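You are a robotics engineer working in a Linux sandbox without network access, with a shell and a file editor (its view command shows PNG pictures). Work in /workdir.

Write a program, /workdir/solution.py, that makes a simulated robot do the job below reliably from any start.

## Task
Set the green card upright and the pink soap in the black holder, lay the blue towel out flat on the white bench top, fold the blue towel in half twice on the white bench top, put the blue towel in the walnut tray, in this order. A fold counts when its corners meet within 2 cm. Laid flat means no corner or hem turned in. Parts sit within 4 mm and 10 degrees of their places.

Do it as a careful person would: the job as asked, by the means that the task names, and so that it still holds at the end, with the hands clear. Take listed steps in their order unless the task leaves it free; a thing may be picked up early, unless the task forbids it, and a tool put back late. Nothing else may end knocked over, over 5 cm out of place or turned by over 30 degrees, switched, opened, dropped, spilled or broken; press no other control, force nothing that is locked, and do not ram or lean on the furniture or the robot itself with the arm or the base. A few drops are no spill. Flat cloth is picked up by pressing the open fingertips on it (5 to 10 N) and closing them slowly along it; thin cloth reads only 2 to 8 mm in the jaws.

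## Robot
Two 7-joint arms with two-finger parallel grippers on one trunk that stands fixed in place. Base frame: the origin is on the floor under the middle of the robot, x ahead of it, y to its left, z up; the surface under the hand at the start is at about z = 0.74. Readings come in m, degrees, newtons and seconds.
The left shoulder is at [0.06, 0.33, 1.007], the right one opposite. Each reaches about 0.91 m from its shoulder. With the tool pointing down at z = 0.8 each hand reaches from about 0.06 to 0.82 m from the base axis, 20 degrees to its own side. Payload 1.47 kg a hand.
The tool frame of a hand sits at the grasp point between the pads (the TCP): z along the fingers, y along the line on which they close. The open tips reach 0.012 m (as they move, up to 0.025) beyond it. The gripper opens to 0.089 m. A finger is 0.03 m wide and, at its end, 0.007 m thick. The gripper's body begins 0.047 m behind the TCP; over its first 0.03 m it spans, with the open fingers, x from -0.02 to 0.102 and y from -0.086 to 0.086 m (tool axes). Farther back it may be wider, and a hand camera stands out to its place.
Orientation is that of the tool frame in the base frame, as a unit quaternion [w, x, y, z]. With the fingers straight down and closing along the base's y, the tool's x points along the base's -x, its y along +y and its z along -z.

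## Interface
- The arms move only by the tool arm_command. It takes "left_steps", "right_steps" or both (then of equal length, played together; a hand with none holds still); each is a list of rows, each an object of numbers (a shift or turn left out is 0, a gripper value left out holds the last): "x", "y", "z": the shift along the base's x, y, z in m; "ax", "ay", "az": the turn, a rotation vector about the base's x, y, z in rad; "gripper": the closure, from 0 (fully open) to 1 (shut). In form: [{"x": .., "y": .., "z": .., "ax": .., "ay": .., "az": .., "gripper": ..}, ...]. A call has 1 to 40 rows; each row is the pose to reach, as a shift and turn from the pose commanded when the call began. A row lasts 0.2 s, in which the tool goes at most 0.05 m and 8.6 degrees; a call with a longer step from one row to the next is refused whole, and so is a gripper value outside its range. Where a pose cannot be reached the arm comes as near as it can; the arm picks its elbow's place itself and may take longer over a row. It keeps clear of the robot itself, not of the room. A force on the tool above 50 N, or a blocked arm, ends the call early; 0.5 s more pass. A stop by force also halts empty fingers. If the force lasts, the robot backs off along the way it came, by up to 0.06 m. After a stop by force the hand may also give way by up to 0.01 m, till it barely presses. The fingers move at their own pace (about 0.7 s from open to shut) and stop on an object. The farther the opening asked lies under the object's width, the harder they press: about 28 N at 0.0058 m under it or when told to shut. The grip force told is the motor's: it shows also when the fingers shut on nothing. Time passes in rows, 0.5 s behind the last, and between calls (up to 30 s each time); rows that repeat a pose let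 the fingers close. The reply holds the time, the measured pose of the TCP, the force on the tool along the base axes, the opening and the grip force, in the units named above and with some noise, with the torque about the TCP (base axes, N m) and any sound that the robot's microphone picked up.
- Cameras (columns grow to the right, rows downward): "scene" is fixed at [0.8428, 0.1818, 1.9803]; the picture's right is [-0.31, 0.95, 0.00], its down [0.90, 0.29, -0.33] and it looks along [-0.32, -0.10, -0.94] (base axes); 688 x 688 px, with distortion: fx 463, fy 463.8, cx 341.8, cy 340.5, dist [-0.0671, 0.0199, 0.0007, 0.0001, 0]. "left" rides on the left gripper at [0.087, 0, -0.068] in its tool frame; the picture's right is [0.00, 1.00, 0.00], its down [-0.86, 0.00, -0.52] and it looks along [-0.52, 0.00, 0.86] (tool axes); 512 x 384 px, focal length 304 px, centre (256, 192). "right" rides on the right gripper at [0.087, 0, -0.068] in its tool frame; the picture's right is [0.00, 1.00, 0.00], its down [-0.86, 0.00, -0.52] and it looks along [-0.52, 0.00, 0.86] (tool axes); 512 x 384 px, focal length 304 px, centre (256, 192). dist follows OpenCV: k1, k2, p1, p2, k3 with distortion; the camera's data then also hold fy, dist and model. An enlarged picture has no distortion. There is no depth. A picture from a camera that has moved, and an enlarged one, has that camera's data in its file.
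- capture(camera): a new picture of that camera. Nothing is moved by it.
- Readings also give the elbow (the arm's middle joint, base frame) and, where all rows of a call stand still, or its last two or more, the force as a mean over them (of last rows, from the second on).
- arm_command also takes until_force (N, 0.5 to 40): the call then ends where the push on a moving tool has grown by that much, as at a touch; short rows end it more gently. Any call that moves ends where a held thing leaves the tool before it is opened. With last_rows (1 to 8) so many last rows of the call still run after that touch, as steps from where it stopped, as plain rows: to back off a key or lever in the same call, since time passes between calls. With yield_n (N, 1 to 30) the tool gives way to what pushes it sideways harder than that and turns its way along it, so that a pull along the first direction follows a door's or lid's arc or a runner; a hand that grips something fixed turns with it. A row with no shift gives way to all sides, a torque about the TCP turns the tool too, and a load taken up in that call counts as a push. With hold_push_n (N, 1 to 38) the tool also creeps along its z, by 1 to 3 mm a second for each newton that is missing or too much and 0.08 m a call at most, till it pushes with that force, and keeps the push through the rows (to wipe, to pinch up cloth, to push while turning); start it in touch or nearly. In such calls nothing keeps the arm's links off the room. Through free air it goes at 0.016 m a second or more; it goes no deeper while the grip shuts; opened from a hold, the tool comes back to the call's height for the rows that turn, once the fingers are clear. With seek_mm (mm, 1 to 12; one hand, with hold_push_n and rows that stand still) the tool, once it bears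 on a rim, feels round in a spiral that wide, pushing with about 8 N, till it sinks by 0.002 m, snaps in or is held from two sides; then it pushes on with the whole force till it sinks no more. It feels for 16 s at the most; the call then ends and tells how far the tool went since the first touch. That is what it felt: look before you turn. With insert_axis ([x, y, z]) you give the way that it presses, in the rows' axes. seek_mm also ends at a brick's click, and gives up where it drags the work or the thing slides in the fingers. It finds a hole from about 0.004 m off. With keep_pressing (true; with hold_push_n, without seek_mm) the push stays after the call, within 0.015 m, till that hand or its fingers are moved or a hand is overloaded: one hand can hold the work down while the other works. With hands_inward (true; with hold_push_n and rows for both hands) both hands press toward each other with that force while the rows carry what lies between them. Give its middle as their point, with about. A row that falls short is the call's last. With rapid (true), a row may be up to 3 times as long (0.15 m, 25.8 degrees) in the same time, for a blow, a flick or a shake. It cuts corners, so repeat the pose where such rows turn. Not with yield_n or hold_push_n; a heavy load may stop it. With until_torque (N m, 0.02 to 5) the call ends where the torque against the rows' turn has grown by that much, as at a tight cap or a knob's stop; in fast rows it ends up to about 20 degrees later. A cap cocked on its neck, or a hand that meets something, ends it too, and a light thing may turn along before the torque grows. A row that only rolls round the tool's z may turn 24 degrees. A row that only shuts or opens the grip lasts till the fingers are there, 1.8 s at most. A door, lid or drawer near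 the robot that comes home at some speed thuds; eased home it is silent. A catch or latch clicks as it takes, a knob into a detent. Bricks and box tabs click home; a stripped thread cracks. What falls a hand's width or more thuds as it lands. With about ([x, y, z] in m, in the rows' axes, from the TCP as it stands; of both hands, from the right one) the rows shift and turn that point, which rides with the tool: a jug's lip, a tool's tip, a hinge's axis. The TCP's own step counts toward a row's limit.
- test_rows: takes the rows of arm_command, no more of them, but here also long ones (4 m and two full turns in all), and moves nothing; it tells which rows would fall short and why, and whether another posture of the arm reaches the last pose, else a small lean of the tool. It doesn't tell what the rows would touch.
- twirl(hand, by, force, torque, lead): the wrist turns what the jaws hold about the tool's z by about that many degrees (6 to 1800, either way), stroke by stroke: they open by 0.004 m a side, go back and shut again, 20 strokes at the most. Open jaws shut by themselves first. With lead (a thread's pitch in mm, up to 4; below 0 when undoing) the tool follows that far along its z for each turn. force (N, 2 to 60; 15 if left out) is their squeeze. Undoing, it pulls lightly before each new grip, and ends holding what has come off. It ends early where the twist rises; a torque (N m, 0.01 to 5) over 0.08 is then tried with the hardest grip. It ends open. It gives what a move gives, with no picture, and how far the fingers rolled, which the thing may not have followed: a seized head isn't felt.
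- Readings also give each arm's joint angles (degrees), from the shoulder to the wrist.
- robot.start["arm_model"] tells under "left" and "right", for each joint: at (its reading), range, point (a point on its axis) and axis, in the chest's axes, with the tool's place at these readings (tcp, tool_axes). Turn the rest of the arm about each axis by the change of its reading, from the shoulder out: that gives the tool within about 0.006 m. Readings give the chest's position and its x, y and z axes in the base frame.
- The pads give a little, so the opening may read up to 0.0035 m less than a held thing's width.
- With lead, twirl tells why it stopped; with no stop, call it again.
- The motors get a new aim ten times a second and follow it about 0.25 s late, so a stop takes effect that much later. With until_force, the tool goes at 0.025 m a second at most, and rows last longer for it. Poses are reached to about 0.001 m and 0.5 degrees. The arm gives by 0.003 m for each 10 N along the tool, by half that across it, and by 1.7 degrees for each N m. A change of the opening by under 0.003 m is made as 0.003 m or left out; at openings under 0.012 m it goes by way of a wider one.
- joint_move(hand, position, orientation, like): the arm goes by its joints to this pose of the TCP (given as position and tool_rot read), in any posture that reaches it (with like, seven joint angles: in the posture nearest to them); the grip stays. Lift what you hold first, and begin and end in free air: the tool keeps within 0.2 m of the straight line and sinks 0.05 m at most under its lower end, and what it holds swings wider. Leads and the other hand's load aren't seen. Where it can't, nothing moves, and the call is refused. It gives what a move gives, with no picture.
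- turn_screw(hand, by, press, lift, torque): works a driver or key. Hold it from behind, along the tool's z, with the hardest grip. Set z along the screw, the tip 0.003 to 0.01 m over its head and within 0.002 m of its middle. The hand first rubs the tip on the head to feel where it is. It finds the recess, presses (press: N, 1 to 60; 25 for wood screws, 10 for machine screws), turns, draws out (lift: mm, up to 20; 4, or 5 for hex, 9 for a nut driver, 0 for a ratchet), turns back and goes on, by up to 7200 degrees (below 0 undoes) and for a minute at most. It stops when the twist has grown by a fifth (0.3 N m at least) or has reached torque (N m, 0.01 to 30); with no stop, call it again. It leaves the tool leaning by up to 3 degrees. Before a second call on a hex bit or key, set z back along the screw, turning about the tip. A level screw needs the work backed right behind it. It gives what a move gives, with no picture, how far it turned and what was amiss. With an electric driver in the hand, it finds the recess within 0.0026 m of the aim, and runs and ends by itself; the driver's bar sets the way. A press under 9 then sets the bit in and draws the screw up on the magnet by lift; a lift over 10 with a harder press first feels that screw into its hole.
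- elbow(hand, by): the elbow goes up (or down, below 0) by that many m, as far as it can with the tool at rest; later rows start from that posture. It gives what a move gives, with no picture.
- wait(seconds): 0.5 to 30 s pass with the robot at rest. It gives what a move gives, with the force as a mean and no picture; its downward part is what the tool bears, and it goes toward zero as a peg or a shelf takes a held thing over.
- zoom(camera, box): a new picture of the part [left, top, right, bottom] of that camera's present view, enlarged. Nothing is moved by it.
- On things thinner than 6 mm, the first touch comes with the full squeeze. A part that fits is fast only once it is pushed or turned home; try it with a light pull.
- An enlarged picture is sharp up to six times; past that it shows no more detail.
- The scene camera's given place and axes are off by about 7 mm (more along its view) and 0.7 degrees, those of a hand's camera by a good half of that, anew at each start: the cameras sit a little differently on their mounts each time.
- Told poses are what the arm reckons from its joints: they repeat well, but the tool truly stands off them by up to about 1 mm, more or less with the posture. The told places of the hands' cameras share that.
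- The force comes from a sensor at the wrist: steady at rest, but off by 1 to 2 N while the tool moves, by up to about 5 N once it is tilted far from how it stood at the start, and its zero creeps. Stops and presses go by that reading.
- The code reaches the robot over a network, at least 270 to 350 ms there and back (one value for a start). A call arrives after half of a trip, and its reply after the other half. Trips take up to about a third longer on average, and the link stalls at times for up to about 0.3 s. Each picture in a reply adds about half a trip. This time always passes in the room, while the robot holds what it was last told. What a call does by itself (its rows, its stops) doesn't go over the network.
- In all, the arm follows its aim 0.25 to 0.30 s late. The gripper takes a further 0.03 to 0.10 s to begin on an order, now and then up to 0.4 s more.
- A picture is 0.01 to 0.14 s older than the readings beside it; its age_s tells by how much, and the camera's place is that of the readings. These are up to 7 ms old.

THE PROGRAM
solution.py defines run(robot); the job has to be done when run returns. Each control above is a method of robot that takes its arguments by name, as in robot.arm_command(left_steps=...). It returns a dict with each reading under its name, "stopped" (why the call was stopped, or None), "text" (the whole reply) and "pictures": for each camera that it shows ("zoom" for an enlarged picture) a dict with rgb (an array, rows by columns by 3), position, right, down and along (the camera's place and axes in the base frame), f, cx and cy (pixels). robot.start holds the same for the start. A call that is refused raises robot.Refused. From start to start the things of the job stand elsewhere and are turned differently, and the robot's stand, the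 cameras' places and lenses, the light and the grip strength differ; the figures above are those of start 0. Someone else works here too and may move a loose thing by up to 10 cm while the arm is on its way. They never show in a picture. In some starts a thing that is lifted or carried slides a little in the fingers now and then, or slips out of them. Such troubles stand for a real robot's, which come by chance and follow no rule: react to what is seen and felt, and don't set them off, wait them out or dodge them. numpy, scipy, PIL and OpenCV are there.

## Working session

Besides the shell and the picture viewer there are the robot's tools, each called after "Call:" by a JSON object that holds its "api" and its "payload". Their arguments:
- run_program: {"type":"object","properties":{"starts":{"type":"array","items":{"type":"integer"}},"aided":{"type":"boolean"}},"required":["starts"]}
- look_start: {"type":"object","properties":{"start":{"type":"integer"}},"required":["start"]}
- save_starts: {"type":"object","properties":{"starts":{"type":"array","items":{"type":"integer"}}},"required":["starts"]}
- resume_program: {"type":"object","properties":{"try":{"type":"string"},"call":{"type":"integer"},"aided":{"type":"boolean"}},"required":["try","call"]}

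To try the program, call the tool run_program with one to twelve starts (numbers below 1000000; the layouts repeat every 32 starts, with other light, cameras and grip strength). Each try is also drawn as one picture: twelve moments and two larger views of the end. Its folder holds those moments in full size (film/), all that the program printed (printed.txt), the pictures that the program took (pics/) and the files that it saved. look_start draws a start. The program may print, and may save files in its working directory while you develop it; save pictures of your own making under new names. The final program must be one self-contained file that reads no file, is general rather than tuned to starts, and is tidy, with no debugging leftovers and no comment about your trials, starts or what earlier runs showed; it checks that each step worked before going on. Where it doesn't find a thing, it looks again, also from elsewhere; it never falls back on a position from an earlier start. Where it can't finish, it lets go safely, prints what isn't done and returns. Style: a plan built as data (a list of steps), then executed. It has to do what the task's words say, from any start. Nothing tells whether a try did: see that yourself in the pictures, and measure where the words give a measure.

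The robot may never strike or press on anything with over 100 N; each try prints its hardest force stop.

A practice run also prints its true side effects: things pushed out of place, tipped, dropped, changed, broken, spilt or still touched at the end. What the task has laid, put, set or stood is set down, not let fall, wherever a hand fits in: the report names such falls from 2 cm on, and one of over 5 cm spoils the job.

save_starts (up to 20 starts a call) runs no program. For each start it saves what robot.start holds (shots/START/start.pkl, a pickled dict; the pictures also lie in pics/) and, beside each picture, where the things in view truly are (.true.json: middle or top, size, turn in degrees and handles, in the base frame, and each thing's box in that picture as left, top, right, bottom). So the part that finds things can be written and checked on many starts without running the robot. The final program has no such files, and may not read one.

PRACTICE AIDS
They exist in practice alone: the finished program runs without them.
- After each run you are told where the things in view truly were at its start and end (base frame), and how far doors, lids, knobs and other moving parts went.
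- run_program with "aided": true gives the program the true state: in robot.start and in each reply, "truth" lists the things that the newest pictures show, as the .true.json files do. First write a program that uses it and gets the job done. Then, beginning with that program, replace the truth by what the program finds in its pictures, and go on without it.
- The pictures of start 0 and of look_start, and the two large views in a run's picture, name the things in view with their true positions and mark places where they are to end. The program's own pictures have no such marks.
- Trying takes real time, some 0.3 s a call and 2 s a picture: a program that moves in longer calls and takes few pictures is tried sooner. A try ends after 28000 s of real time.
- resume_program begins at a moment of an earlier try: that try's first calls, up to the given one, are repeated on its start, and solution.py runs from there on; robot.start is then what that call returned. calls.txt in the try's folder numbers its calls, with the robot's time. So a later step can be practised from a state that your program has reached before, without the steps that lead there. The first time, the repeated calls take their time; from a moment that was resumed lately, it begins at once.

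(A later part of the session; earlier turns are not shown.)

```bash
cd /workdir && ls && wc -l src/* && cat dev.py && cat solution.py && cat build.py
```

```text
build.py
dev.py
e1.py
ed.py
ev.sh
ex.sh
final.py
lay.py
lg.sh
mont.py
pics
runs
sheet.py
shots
solution.py
src
start0
t1.py
t10.py
t11.py
t12.py
t13.py
t14.py
t15.py
t2.py
t20.py
t21.py
t22.py
t23.py
t3.py
t4.py
t5.py
t6.py
t7.py
t8.py
t9.py
v
variant
   156 src/a_base.py
   230 src/b_rig.py
   205 src/c_view.py
   208 src/d_shape.py
   116 src/e_outline.py
   192 src/f_station.py
   223 src/g_parts.py
   278 src/h_cloth.py
   172 src/i_flat.py
   231 src/j_fold.py
    65 src/k_plan.py
  2076 total
import glob, os, time, json
for _f in sorted(glob.glob('/workdir/src/*.py')):
    exec(compile(open(_f).read(), _f, 'exec'), globals())
np.set_printoptions(precision=4, suppress=True, linewidth=200)
def truth(r, name):
    st = r.state if hasattr(r,'state') else r
    for t in st.get('truth') or []:
        if t['name']==name: return t
def proj(p, X):
    v=np.asarray(X)-p['position']; return np.array([p['cx']+p['f']*(v@p['right'])/(v@p['along']), p['cy']+p['f']*(v@p['down'])/(v@p['along'])])
def szoom(rig, X, half=0.25):
    p=rig.robot.start['pictures']['scene'] if 'scene' in rig.robot.start['pictures'] else None
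    if p is None:
        p=rig.call('capture',camera='scene')['pictures']['scene']; rig.robot.start['pictures']['scene']=p
    u,w=proj(p,X); s=half*p['f']/((np.asarray(X)-p['position'])@p['along'])
    return rig.call('zoom',camera='scene',box=[int(max(u-s,0)),int(max(w-s,0)),int(min(u+s,688)),int(min(w+s,688))])
def log(*a):
    print(*a,file=open('log.txt','a'))
def show(rig, tag):
    s=rig.state
    log(f"[{s['clock']:.1f} rt{time.time()-T0:.0f}] {tag} {(s.get('stopped') or '')[:70]}", *[f"{h[0]}: p={rig.position(h).round(3)} F={rig.force(h)} o={rig.opening(h)}" for h in HANDS])
T0=time.time()

def xpinch(rig, poses, force=6, opening=0.04, n=2):
    rig.move({h:[p.but(z=max(p.position[2]+0.05,0.83),opening=opening),p] for h,p in poses.items()})
    P={h:p.but(z=0.748) for h,p in poses.items()}
    rig.move({h:[p] for h,p in P.items()},speed=0.1)
    P={h:rig.pose(h) for h in poses}
    rig.play({h:[p]*3+[p.but(opening=o) for o in np.linspace(opening,0,n+1)[1:]] for h,p in P.items()},hold_push_n=force); show(rig,'pinched')
def near_heading(rig,h,pos,hd):
    az=rig.chain[h].azimuth(pos); return az+wrap(hd-az,180)
def park(rig):
    rig.move({'left':[Pose([0.25,0.55,1.0],45,opening=0.04)],'right':[Pose([0.25,-0.55,1.0],-45,opening=0.04)]})
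def tc(rig):
    t=truth(rig,'blue towel'); C=np.array(t['own_corners']); log('  corners',C.tolist(),'open',t['lies_open'],'top',t['top_z'],'edges',np.linalg.norm(C-np.roll(C,-1,0),axis=1).round(3)); return C
def variant():
    n=int(open('/workdir/variant').read()); open('/workdir/variant','w').write(str(n+1)); log('variant',n); return n
def look(rig,half=0.3):
    c=truth(rig,'blue towel')['centre']; szoom(rig,c,half); return tc(rig)
def aside(rig,hands=HANDS):
    rig.move({h:[Pose([0.30,0.42*(1 if h=='left' else -1),0.95],rig.pose(h).heading,opening=0.04)] for h in hands})

def autolean(rig,h,p):
    d=np.asarray(p)-rig.chain[h].shoulder; r=np.linalg.norm(d[:2])
    for l in np.radians(np.arange(0,62,2)):
        if math.hypot(r-0.272*math.sin(l)-0.076*math.cos(l), d[2]+0.272*math.cos(l)-0.076*math.sin(l))<0.62: break
    return unit(d[:2])*math.degrees(l)
def xfold(rig,src,dst,opening=0.04,inset=0.014,short=0.047,peak=0.35,zend=0.755,lean0=0):
    P={}; d={}
    for h in src:
        d[h]=unit(dst[h]-src[h]); p=at_height(src[h]+d[h]*inset,0.78)
        hd=near_heading(rig,h,p,angle_of(d[h])+90)
        P[h]=Pose(p,hd,direction(hd)*(lean0.get(h,0) if lean0 else 0))
    xpinch(rig,P,opening=opening)
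    way={}
    for h in src:
        a=P[h].position[:2]; b=dst[h]-d[h]*short; L=np.linalg.norm(b-a)
        pts=[at_height(a+(b-a)*(0.5*(1-np.cos(t))/2+0.5*t/np.pi),0.745+(zend-0.745)*t/np.pi+peak*L*np.sin(t)) for t in np.linspace(0,np.pi,9)[1:]]
        way[h]=[P[h].but(position=q,lean=autolean(rig,h,q)) for q in pts]
    rig.move(way,speed=0.15); show(rig,'over'); look(rig,0.25)
    rig.move({h:[rig.pose(h).but(opening=0.04)]+[rig.pose(h).but(z=0.88,lean=autolean(rig,h,rig.pose(h).but(z=0.88).position))] for h in src},speed=0.2); show(rig,'released')
    aside(rig,list(src))
def epinch(rig,h,edge,d,force,opening,tilt,gap=0.003,z=0.752,sweep=0.0):
    p=at_height(edge+d*(opening/2-gap),z); P=Pose(p,near_heading(rig,h,p,angle_of(d)+90),d*tilt)
    rig.move({h:[P.but(z=0.81,opening=opening),P]})
    rig.play({h:[P]*4+[P.but(opening=opening*(1-s),shift=at_height(d*sweep*s,0)) for s in (0.33,0.67,1)]+[P.but(opening=0,shift=at_height(d*sweep,0))]},hold_push_n=force)
    show(rig,f'pinch F{force} o{opening} t{tilt} g{gap} s{sweep}')
    return P
def fold2(rig,h,src,dst,mode,opening=0.05,F=10,short=0.06,peak=0.45,zend=0.775,endlean=0,inset=None):
    d=unit(dst-src)
    p=at_height(src+d*(inset if inset is not None else opening/2+0.002 if mode=='A' else 0.018),0.752)
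    P=Pose(p,near_heading(rig,h,p,angle_of(d)+(90 if mode=='A' else 0)))
    rig.move({h:[P.but(z=0.83,opening=opening),P]})
    rig.play({h:[P]*4+[P.but(opening=opening*s) for s in (0.5,0)]},hold_push_n=F); show(rig,'pinched')
    a=p[:2]; b=dst-d*short; L=np.linalg.norm(b-a)
    ts=np.linspace(0,np.pi,9)[1:]
    pts=[at_height(a+(b-a)*(0.5*(1-np.cos(t))/2+0.5*t/np.pi),0.748+(zend-0.748)*t/np.pi+peak*L*np.sin(t)) for t in ts]
    rig.move({h:[P.but(position=q,lean=autolean(rig,h,q)-d*endlean*t/np.pi) for q,t in zip(pts,ts)]},speed=0.15); show(rig,'over'); rig.call('capture',camera=h); tc(rig)
    Q=rig.pose(h)
    rig.move({h:[Q.but(opening=0.06),Q.but(z=0.88,lean=autolean(rig,h,Q.but(z=0.88).position))]},speed=0.2)
    aside(rig,[h])

def hzoom(rig,h,X,half):
    A=rig.tool(h).axes; pos=rig.tool(h).origin+A@[0.087,0,-0.068]
    p=dict(position=pos,right=A@[0,1,0],down=A@[-0.857,0,-0.515],along=A@[-0.515,0,0.857],f=304,cx=256,cy=192)
    u,w=proj(p,X); s=half*304/((np.asarray(X)-pos)@p['along'])
    u=np.clip(u,s,512-s); w=np.clip(w,0.75*s,384-0.75*s)
    return rig.call('zoom',camera=h,box=[int(u-s),int(w-0.75*s),int(u+s),int(w+0.75*s)])

def spread(C):
    return np.linalg.norm(C[:,None,:2]-C[None,:,:2],axis=2).max().round(4)
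def press_close(rig,P,F,op):
    Q={h:rig.pose(h) for h in P}
    rig.play({h:[q]*5+[q.but(opening=op*s) for s in (0.75,0.5,0.25,0)] for h,q in Q.items()},hold_push_n=F); show(rig,'pinched')
def arc(a,b,z0,z1,peak,n=8):
    L=np.linalg.norm(b-a); ts=np.linspace(0,np.pi,n+1)[1:]
    return [at_height(a+(b-a)*(0.5*(1-np.cos(t))/2+0.5*t/np.pi),z0+(z1-z0)*t/np.pi+peak*L*np.sin(t)) for t in ts], ts/np.pi
def rot2(a): return np.array([[np.cos(np.radians(a)),-np.sin(np.radians(a))],[np.sin(np.radians(a)),np.cos(np.radians(a))]])
def offs(rig,ref):
    t=truth(rig,'blue towel'); C=np.array(t['own_corners'])[:,:2]; Q=np.array(t['corners'])[:,:2]
    E=Q-np.roll(Q,1,0); a=np.degrees(np.angle(np.sum(np.linalg.norm(E,axis=1)*np.exp(4j*np.arctan2(E[:,1],E[:,0]))))/4); a=ref+wrap(a-ref,90)
    o=(C-C.mean(0))@rot2(a)*1000
    log('  offs',o.round(0).astype(int).tolist(),'ang',round(a),'spread',spread(C),'open',t['lies_open'],'top',t['top_z'],'centre',t['centre']); return o
def apinch(rig,P,d,op,w,F,n=8):
    Q={h:rig.pose(h) for h in P}; D={h:at_height(d[h] if isinstance(d,dict) else d,0) for h in P}
    rig.play({h:[q]*6+[q.but(opening=op-(op-w)*s,shift=D[h]*(op-w)*s/2) for s in np.linspace(0,1,n+1)[1:]]+[q.but(opening=0,shift=D[h]*(op-w)/2)] for h,q in Q.items()},hold_push_n=F); show(rig,'pinched')
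def fit(rig,h,p): return p.but(lean=autolean(rig,h,p.position),opening=p.opening)
def home(rig,hands=HANDS):
    for h in hands:
        s=1 if h=='left' else -1
        P=Pose([0.30,0.52*s,1.0],38*s); q=rig.chain[h].solve(P.tcp,P.axes)
        x,y,z,w=Rotation.from_matrix(P.axes).as_quat()
        try: rig.call('joint_move',hand=h,position=P.tcp.tolist(),orientation=[w,x,y,z],like=np.degrees(q).tolist())
        except rig.robot.Refused as e: log('refused',e)
        log('home',h,rig.state['clock'],rig.joints(h),rig.state['stopped'])

import pickle, traceback
_call=Rig.call
def _counted(self,control,**a):
    r=_call(self,control,**a); self.n=getattr(self,'n',0)+1
    if control=='arm_command' and ('short' in r['text'] or 'not reach' in r['text']): log('   TEXT',self.n,r['text'][:300].replace('\n',' '))
    return r
Rig.call=_counted
SHAPES={s.name:s for s in (HOLDER,CARD,SOAP,TRAY)}
def checkpoint(st,tag='',extra=None):
    n=st.rig.n; log(f'[{st.rig.state["clock"]:.0f} rt{time.time()-T0:.0f}] CK {n} {tag}')
    pickle.dump(dict(n=n,pics=st.pics,mount={h:(f.origin,f.axes) for h,f in st.eyes.mount.items()},cast=st.eyes.cast,offset=st.eyes.offset,low=st.bench.low,
        things={s.name:(f.origin,f.axes) for s,f in st.things.items()},held={h:(s.name,g.origin,g.axes) for h,(s,g) in st.held.items()},clutter=st.clutter,heap=st.heap,extra=extra,clock=st.rig.state['clock'],tcp=st.rig.tool('left').origin),open(f'ck_{n}.pkl','wb'))
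def station(robot):
    if robot.start['clock']<0.01:
        st=_Station(robot); st.pics=robot.start['pictures']; st.extra=None; return st,True
    for f in sorted(glob.glob('/workdir/runs/*/ck_*.pkl'),reverse=True):
        if f.split('/')[3].split('_start')[1].split('_')[0]!=os.getcwd().split('_start')[1].split('_')[0]: continue
        d=pickle.load(open(f,'rb'))
        if (CK in f if CK else -0.6<robot.start['clock']-d['clock']<7 and np.linalg.norm(d['tcp']-robot.start['left_position'])<0.003): break
    else: raise Exception('no checkpoint %s'%robot.start['clock'])
    log('resumed',f)
    robot.start['pictures']=d['pics']; st=_Station(robot); st.gauged=set(HANDS); st.pics=d['pics']; st.rig.n=d['n']
    st.eyes.mount={h:Frame(*v) for h,v in d['mount'].items()}; st.eyes.cast=d['cast']; st.eyes.offset=d['offset']; st.bench.low=d['low']
    st.things={SHAPES[n]:Frame(*v) for n,v in d['things'].items()}; st.held={h:(SHAPES[n],Frame(o,a)) for h,(n,o,a) in d['held'].items()}
    st.clutter=d['clutter']; st.heap=d['heap']; st.extra=d['extra']; return st,False
def load(run,n,cam=None):
    f=glob.glob(f'/workdir/runs/{run}/pics/{n:03d}_*.json'); f=[x for x in f if 'true' not in x][0]; p=json.load(open(f)); p['rgb']=cv2.imread(f[:-5]+'.png')[...,::-1]
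    v=View(p); ck=sorted(glob.glob(f'/workdir/runs/{run}/ck_*.pkl')) or sorted(glob.glob(f'/workdir/runs/*_start{run.split("start")[1]}/ck_*.pkl'))
    if ck:
        d=pickle.load(open(ck[-1],'rb')); cam=cam or ('scene' if v.position[2]>1.6 else 'left'); v.cast=d['cast'][cam]
        v.position=v.position+(d['offset'][cam] if cam=='scene' else (v.axes@d['mount'][cam][1].T)@d['offset'][cam])
        v.bench=Bench.__new__(Bench); v.bench.low=d['low']
    return v
def dev_parts(F,hand,part,holder):
    T={t['name']:t for t in F.rig.state.get('truth') or []}; tool=F.rig.tool(hand); g=F.station.held[hand][1]
    if part.shape.name in T and HOLDER.name in T:
        log('   err(tool axes) held',((tool@g).outward(UP*part.shape.size[2]/2)-T[part.shape.name]['centre'])@tool.axes*1000,'holder',(holder.origin+UP*0.015-T[HOLDER.name]['centre'])@tool.axes*1000)
def dev_draw(v,O,C=None,size=400,z=TOP+0.005):
    im=np.ascontiguousarray(O.grid.from_above(v,z)[0][...,::-1]); im=np.clip(im*(200/max(np.percentile(im,90),60)),0,255).astype(np.uint8); im[~O.seen]//=2
    k=size/im.shape[0]; im=cv2.resize(im,None,fx=k,fy=k,interpolation=cv2.INTER_AREA)
    P=lambda p: tuple(np.round(O.grid.index(p)*k).astype(int).tolist())
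    for c in O.corners[:5]:
        if c.doubt>7: continue
        col=(0,200,0) if c.doubt<2 else (0,165,255)
        for e,l in zip(c.edges,c.lengths): cv2.line(im,P(c.tip),P(c.tip+e*min(l,0.08)),col,1,cv2.LINE_AA)
        cv2.putText(im,'%.1f'%c.doubt,tuple(np.add(P(c.tip),-c.inward*16+[-12,4]).astype(int).tolist()),0,0.45,(0,0,255),1,cv2.LINE_AA)
    if C is not None:
        for i,c in enumerate(C): cv2.putText(im,str(i),tuple(np.add(P(c),(-4,4)).tolist()),0,0.4,(0,255,255),1,cv2.LINE_AA)
    return im
def dev_truth(c):
    t=truth(c.rig,'blue towel'); return (np.array(t['own_corners']),t['lies_open']) if t and 'own_corners' in t else (None,None)
def dev_outline(c,view,O):
    C,op=dev_truth(c); n=c.rig.n
    cv2.imwrite(f'o_{n:03d}.png',dev_draw(view,O,C))
    log(f'[{c.rig.state["clock"]:.0f} rt{time.time()-T0:.0f}] look {n} area {O.area/LENGTH/WIDTH:.2f} open {op}',*['| %.1f %s'%(k.doubt,'' if C is None else '#%d d%.0f'%(np.linalg.norm(C[:,:2]-k.tip,axis=1).argmin(),1000*np.linalg.norm(C[:,:2]-k.tip,axis=1).min())) for k in O.corners[:4] if k.doubt<6])
def dev_corner(c,hand,view,O,corner,near):
    C,op=dev_truth(c); n=c.rig.n
    cv2.imwrite(f'c_{n:03d}.png',dev_draw(view,O,C,250))
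    if not near: return log('  close',n,hand,'none')
    k=near[0]; log('  close',n,hand,'doubt %.1f moved'%k.doubt,((k.tip-corner.tip)*1000).round(),'' if C is None else '#%d d%.1f'%(np.linalg.norm(C[:,:2]-k.tip,axis=1).argmin(),1000*np.linalg.norm(C[:,:2]-k.tip,axis=1).min()))
def dev_fold(F,tag):
    if tag=='down': F.rig.call('capture',camera=max(F.cloth.holding,key=lambda h:F.rig.position(h)[0]))
    t=truth(F.rig,'blue towel')
    if not t or 'own_corners' not in t: return
    C=np.array(t['own_corners']); R=rot2(F.cloth.yaw); Z=((C[:,2]-TOP)*1000).round().astype(int).tolist(); C=C[:,:2]
    if spread(C)>0.15:
        out=[]
        for a,b in((0,3),(1,2)):
            lo,hi=(a,b) if Z[a]<Z[b] else (b,a); out.append((((C[lo]@R)[1]),((C[hi]-C[lo])@R*1000).round().astype(int).tolist()))
        log(f'[{F.rig.state["clock"]:.0f} rt{time.time()-T0:.0f}]',tag,'top-base L,R',[o[1] for o in sorted(out,reverse=True)],'z',Z,'open',t['lies_open'])
    else:
        o=np.array(getattr(F,'order',np.argsort(Z))); log(f'[{F.rig.state["clock"]:.0f} rt{time.time()-T0:.0f}]',tag,'layers',((C[o]-C[o[0]])@R*1000).round().astype(int).tolist(),'z',np.array(Z)[o].tolist(),'#',o.tolist(),'SPREAD %.1f'%(spread(C)*1000),'open',t['lies_open'],'top',t['top_z'])
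def dev_sheet(F,z,tag):
    K=F.sheet(z); T=np.array([k.tip for k in K]); log('  sides',(np.linalg.norm(T-np.roll(T,-1,0),axis=1)*1000).round(),'yaw %.0f'%F.yaw,T.mean(0).round(3)); dev_fold(F,tag)
X=dict(sweep=0.021,op=0.05,F=8,inset=0.017,tilt=14,end=0,short=0.063,z=0.06,comb=None,nearer=0.005,ahead=0.02,peak=0.35,speed=0.16,first=[np.linspace(0.1, 0.7, 6)],legs=((0.8,0.9,1.0),(1.0,)),top=0.08,tgap=0.008,tF=10,ttilt=14,zc=0.09,lc=14,th=0.015,more=0,path=[(0.15,0.09,14),(0.07,0.09,14),(0,0.03,14)])
def vary(V):
    v=V[variant()%len(V)]; X.update(v); log(v)
def dev_side(F,hand='right'):
    rig=F.rig; t=truth(rig,'blue towel'); C=np.array(t['own_corners']).mean(0); way=direction(F.cloth.yaw)
    rig.travel({hand:Pose(at_height(C[:2]-across(way)*0.05+way*0.0,TOP+0.07),F.cloth.yaw,opening=0.089)})
    rig.call('capture',camera=hand); rig.rise([hand],TOP+0.14)

_Station=Station
def Station(robot): return station(robot)[0]
BEGIN=None; CK=None
def dev_begin(st,c):
    e=st.extra
    if isinstance(e,dict): c.centre,c.yaw=e['centre'],e['yaw']
    return BEGIN if BEGIN is not None else e['index'] if isinstance(e,dict) else 0
STOP_AT=None; MAXT=1500; MAXBACK=1; _seen=[]
def dev_step(st,c,index,step):
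    checkpoint(st,'STEP %d %s'%(index,step.words[:34]),dict(index=index,centre=c.centre,yaw=c.yaw))
    _seen.append(index); back=sum(b<a for a,b in zip(_seen,_seen[1:]))
    if index==STOP_AT or back>MAXBACK or st.rig.state['clock']-st.rig.robot.start['clock']>MAXT: log('STOPPED'); raise Stop()
_run=run
def run(robot):
    try: _run(robot)
    except Stop: pass
def dev_dump(F,tag,view,**k):
    d={a:getattr(view,a) for a in ('rgb','position','axes','focal','centre','dist','size','clear','cast')}
    pickle.dump(dict(view=d,truth=truth(F.rig,'blue towel'),yaw=F.cloth.yaw,**k),open(f'd_{F.rig.n:03d}_{tag}.pkl','wb'))
def dev_after(F,bases):
    if not truth(F.rig,'blue towel'): return
    for h,b in bases.items():
        if h==max(HANDS,key=lambda h:F.rig.position(h)[0]): dev_dump(F,h,F.eyes.look(h,F.station.level_points(b.tip-0.07,b.tip+0.07,2)),base=b.tip,edges=b.edges)
def dev_measure(F,tips):
    t=truth(F.rig,'blue towel')
    if not t: return
    if t['lies_open']>0.7: return log('  TRUE open',t['lies_open'],'top',t['top_z'])
    dev_fold(F,'TRUE')
def dev_end(st,c,left):
    log(f'[{st.rig.state["clock"]:.0f} rt{time.time()-T0:.0f}] END',[s.words for s in left])
def lay(rig,tag,order=None):
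    t=truth(rig,'blue towel'); C=np.array(t['own_corners']); o=np.array(order if order is not None else np.argsort(C[:,2]))
    log(f'[{rig.state["clock"]:.0f} rt{time.time()-T0:.0f}]',tag,'base',(C[o[0],:2]*1000).round(1).tolist(),'rel',((C[o]-C[o[0]])[1:,:2]*1000).round().astype(int).tolist(),'z',((C[o,2]-TOP)*1000).round().astype(int).tolist(),'SPREAD %.1f'%(spread(C)*1000),'top',t['top_z'])
    return C[o]
class Stop(BaseException): pass
def dev_over(F,bases):
    rig=F.rig
    if not truth(rig,'blue towel'): return
    rig.call('capture',camera=max(HANDS,key=lambda h:rig.position(h)[0]))
    C=np.array(truth(rig,'blue towel')['own_corners']); R=rot2(F.cloth.yaw); o=np.argsort(C[:,2]); far=max(HANDS,key=lambda h:rig.position(h)[0])
    if spread(C)<0.15:
        log('  OVER rel',((C[o]-C[o[0]])[1:,:2]@R*1000).round().astype(int).tolist(),'z',((C[o,2]-TOP)*1000).round().astype(int).tolist(),'hands',[((rig.position(h)-C[o[0]])[:2]@R*1000).round().astype(int).tolist() for h in (far,other(far))],'seen',((bases[far].tip-C[o[0],:2])@R*1000).round().tolist(),'base',(C[o[0],:2]*1000).round().tolist(),[rig.opening(h) for h in (far,other(far))])
def fold2_only(robot):
    st,_=station(robot); c=Cloth(st); dev_begin(st,c); F=Folder(c); F.second_fold(); lay(st.rig,'LANDED'); return F
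def dev_film(F):
    if X.get('film'): F.rig.call('capture',camera=max(HANDS,key=lambda h:F.rig.position(h)[0]))
def dev_release(F,starts):
    rig=F.rig
    if not X.get('rel'): return
    P={h:rig.pose(h) for h in HANDS}; way=at_height(unit(sum(P[h].position-starts[h].position for h in HANDS)[:2]),0)
    rig.play({h:[p.but(way*f+UP*u,opening=o) for f,u,o in X['rel']] for h,p in P.items()}); F.cloth.holding.clear(); rig.rise(HANDS,TOP+0.14)
def quick2(robot):
    st,_=station(robot); c=Cloth(st); dev_begin(st,c); F=Folder(c); F.second_fold(); lay(st.rig,'LANDED'); return F
def nudge(rig,h,C,d,F,op,tilt,inx=0.025,gap=0.004,n=4):
    # left finger's inner face `gap` beyond the top layer's edge
    P=Pose(at_height(C[3,:2]+(-inx,gap-op/2),TOP+0.026),0,(0,-tilt),opening=op)
    rig.travel({h:P},TOP+0.06)
    rig.play({h:[P]*3+[P.but((0,d*s/2,0),opening=op-d*s) for s in np.linspace(0,1,n+1)[1:]]+[P.but((0,d/2,0))]},hold_push_n=F); show(rig,'nudged')
    rig.call('capture',camera=h); lay(rig,'held',[3,0,1,2])
    rig.rise([h],TOP+0.09,0.08); rig.call('capture',camera=h); return lay(rig,f'F{F} d{d} op{op} tilt{tilt}',[3,0,1,2])
def worm(rig,h,C,d,F,op,inx=0.025,inset=0.012,n=5):
    P=Pose(at_height(C[3,:2]+(-inx,-inset-op/2),TOP+0.018),0,opening=op)
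    rig.travel({h:P},TOP+0.06); S=np.linspace(0,1,n+1)[1:]
    rig.play({h:[P]*4+[P.but((0,d*s/2,0),opening=op-d*s) for s in S]+[P.but((0,d/2+d*s/2,0),opening=op-d+d*s) for s in S]+[P.but((0,d,0))]},hold_push_n=F); show(rig,'wormed')
    rig.call('capture',camera=h); lay(rig,'held',[3,0,1,2])
    rig.rise([h],TOP+0.09,0.08); rig.call('capture',camera=h); return lay(rig,f'worm F{F} d{d} op{op}',[3,0,1,2])
def tug(rig,h,C,d,F,op,inx=0.022,inset=0.01,z=0.04,n=4):
    P=Pose(at_height(C[3,:2]+(-inx,-inset-op/2),TOP+0.018),0,opening=op)
    rig.travel({h:P},TOP+0.06); S=np.linspace(0,1,n+1)[1:]
    rig.play({h:[P]*4+[P.but(opening=op-op*s) for s in S]},hold_push_n=F); show(rig,'pinched')
    rig.go({h:[P.but(z=TOP+z),P.but((0,d,0),z=TOP+z),P.but((0,d,0),z=TOP+0.028)]},0.05)
    rig.call('capture',camera=h); lay(rig,'held',[3,0,1,2])
    Q=rig.pose(h); rig.play({h:[Q.but((0,op*s/2,0),opening=0.008+op*s) for s in S]})
    rig.rise([h],TOP+0.09,0.08); rig.call('capture',camera=h); return lay(rig,f'tug F{F} d{d} op{op}',[3,0,1,2])
def dev_layers(c,camera,view,corner,z,top,outer):
    t=truth(c.rig,'blue towel'); R=rot2(c.yaw); P=np.vstack([top,outer]); est=((outer-top)@R*1000).round().astype(int).tolist()
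    d={a:getattr(view,a) for a in ('rgb','position','axes','focal','centre','dist','size','clear','cast')}
    pickle.dump(dict(view=d,truth=t,yaw=c.yaw,base=corner.tip,inward=corner.inward,z=z),open(f'l_{c.rig.n:03d}_{camera}.pkl','wb'))
    if not t or 'own_corners' not in t: return log('  layers',c.rig.n,camera,'est',est,'%.1f'%(spread(P)*1000))
    C=np.array(t['own_corners']); C=C[np.linalg.norm(C[:,:2]-corner.tip,axis=1)<0.1]; C=C[np.argsort(C[:,2])]
    if len(C): log('  layers',c.rig.n,camera,'est',est,'%.1f'%(spread(P)*1000),'| true',((C[1:,:2]-C[0,:2])@R*1000).round().astype(int).tolist(),'SPREAD %.1f'%(spread(C)*1000),'top err',((top-C[-1,:2])@R*1000).round().astype(int).tolist())
exec(open('/workdir/dev.py').read())
MAXBACK=0
import glob,re
s=''.join(open(f).read() for f in sorted(glob.glob('/workdir/src/*.py')))
s=''.join(l for l in s.splitlines(True) if not l.rstrip().endswith('# DEV'))
open('/workdir/final.py','w').write(s); compile(s,'final','exec'); print(len(s.splitlines()),'lines')
```

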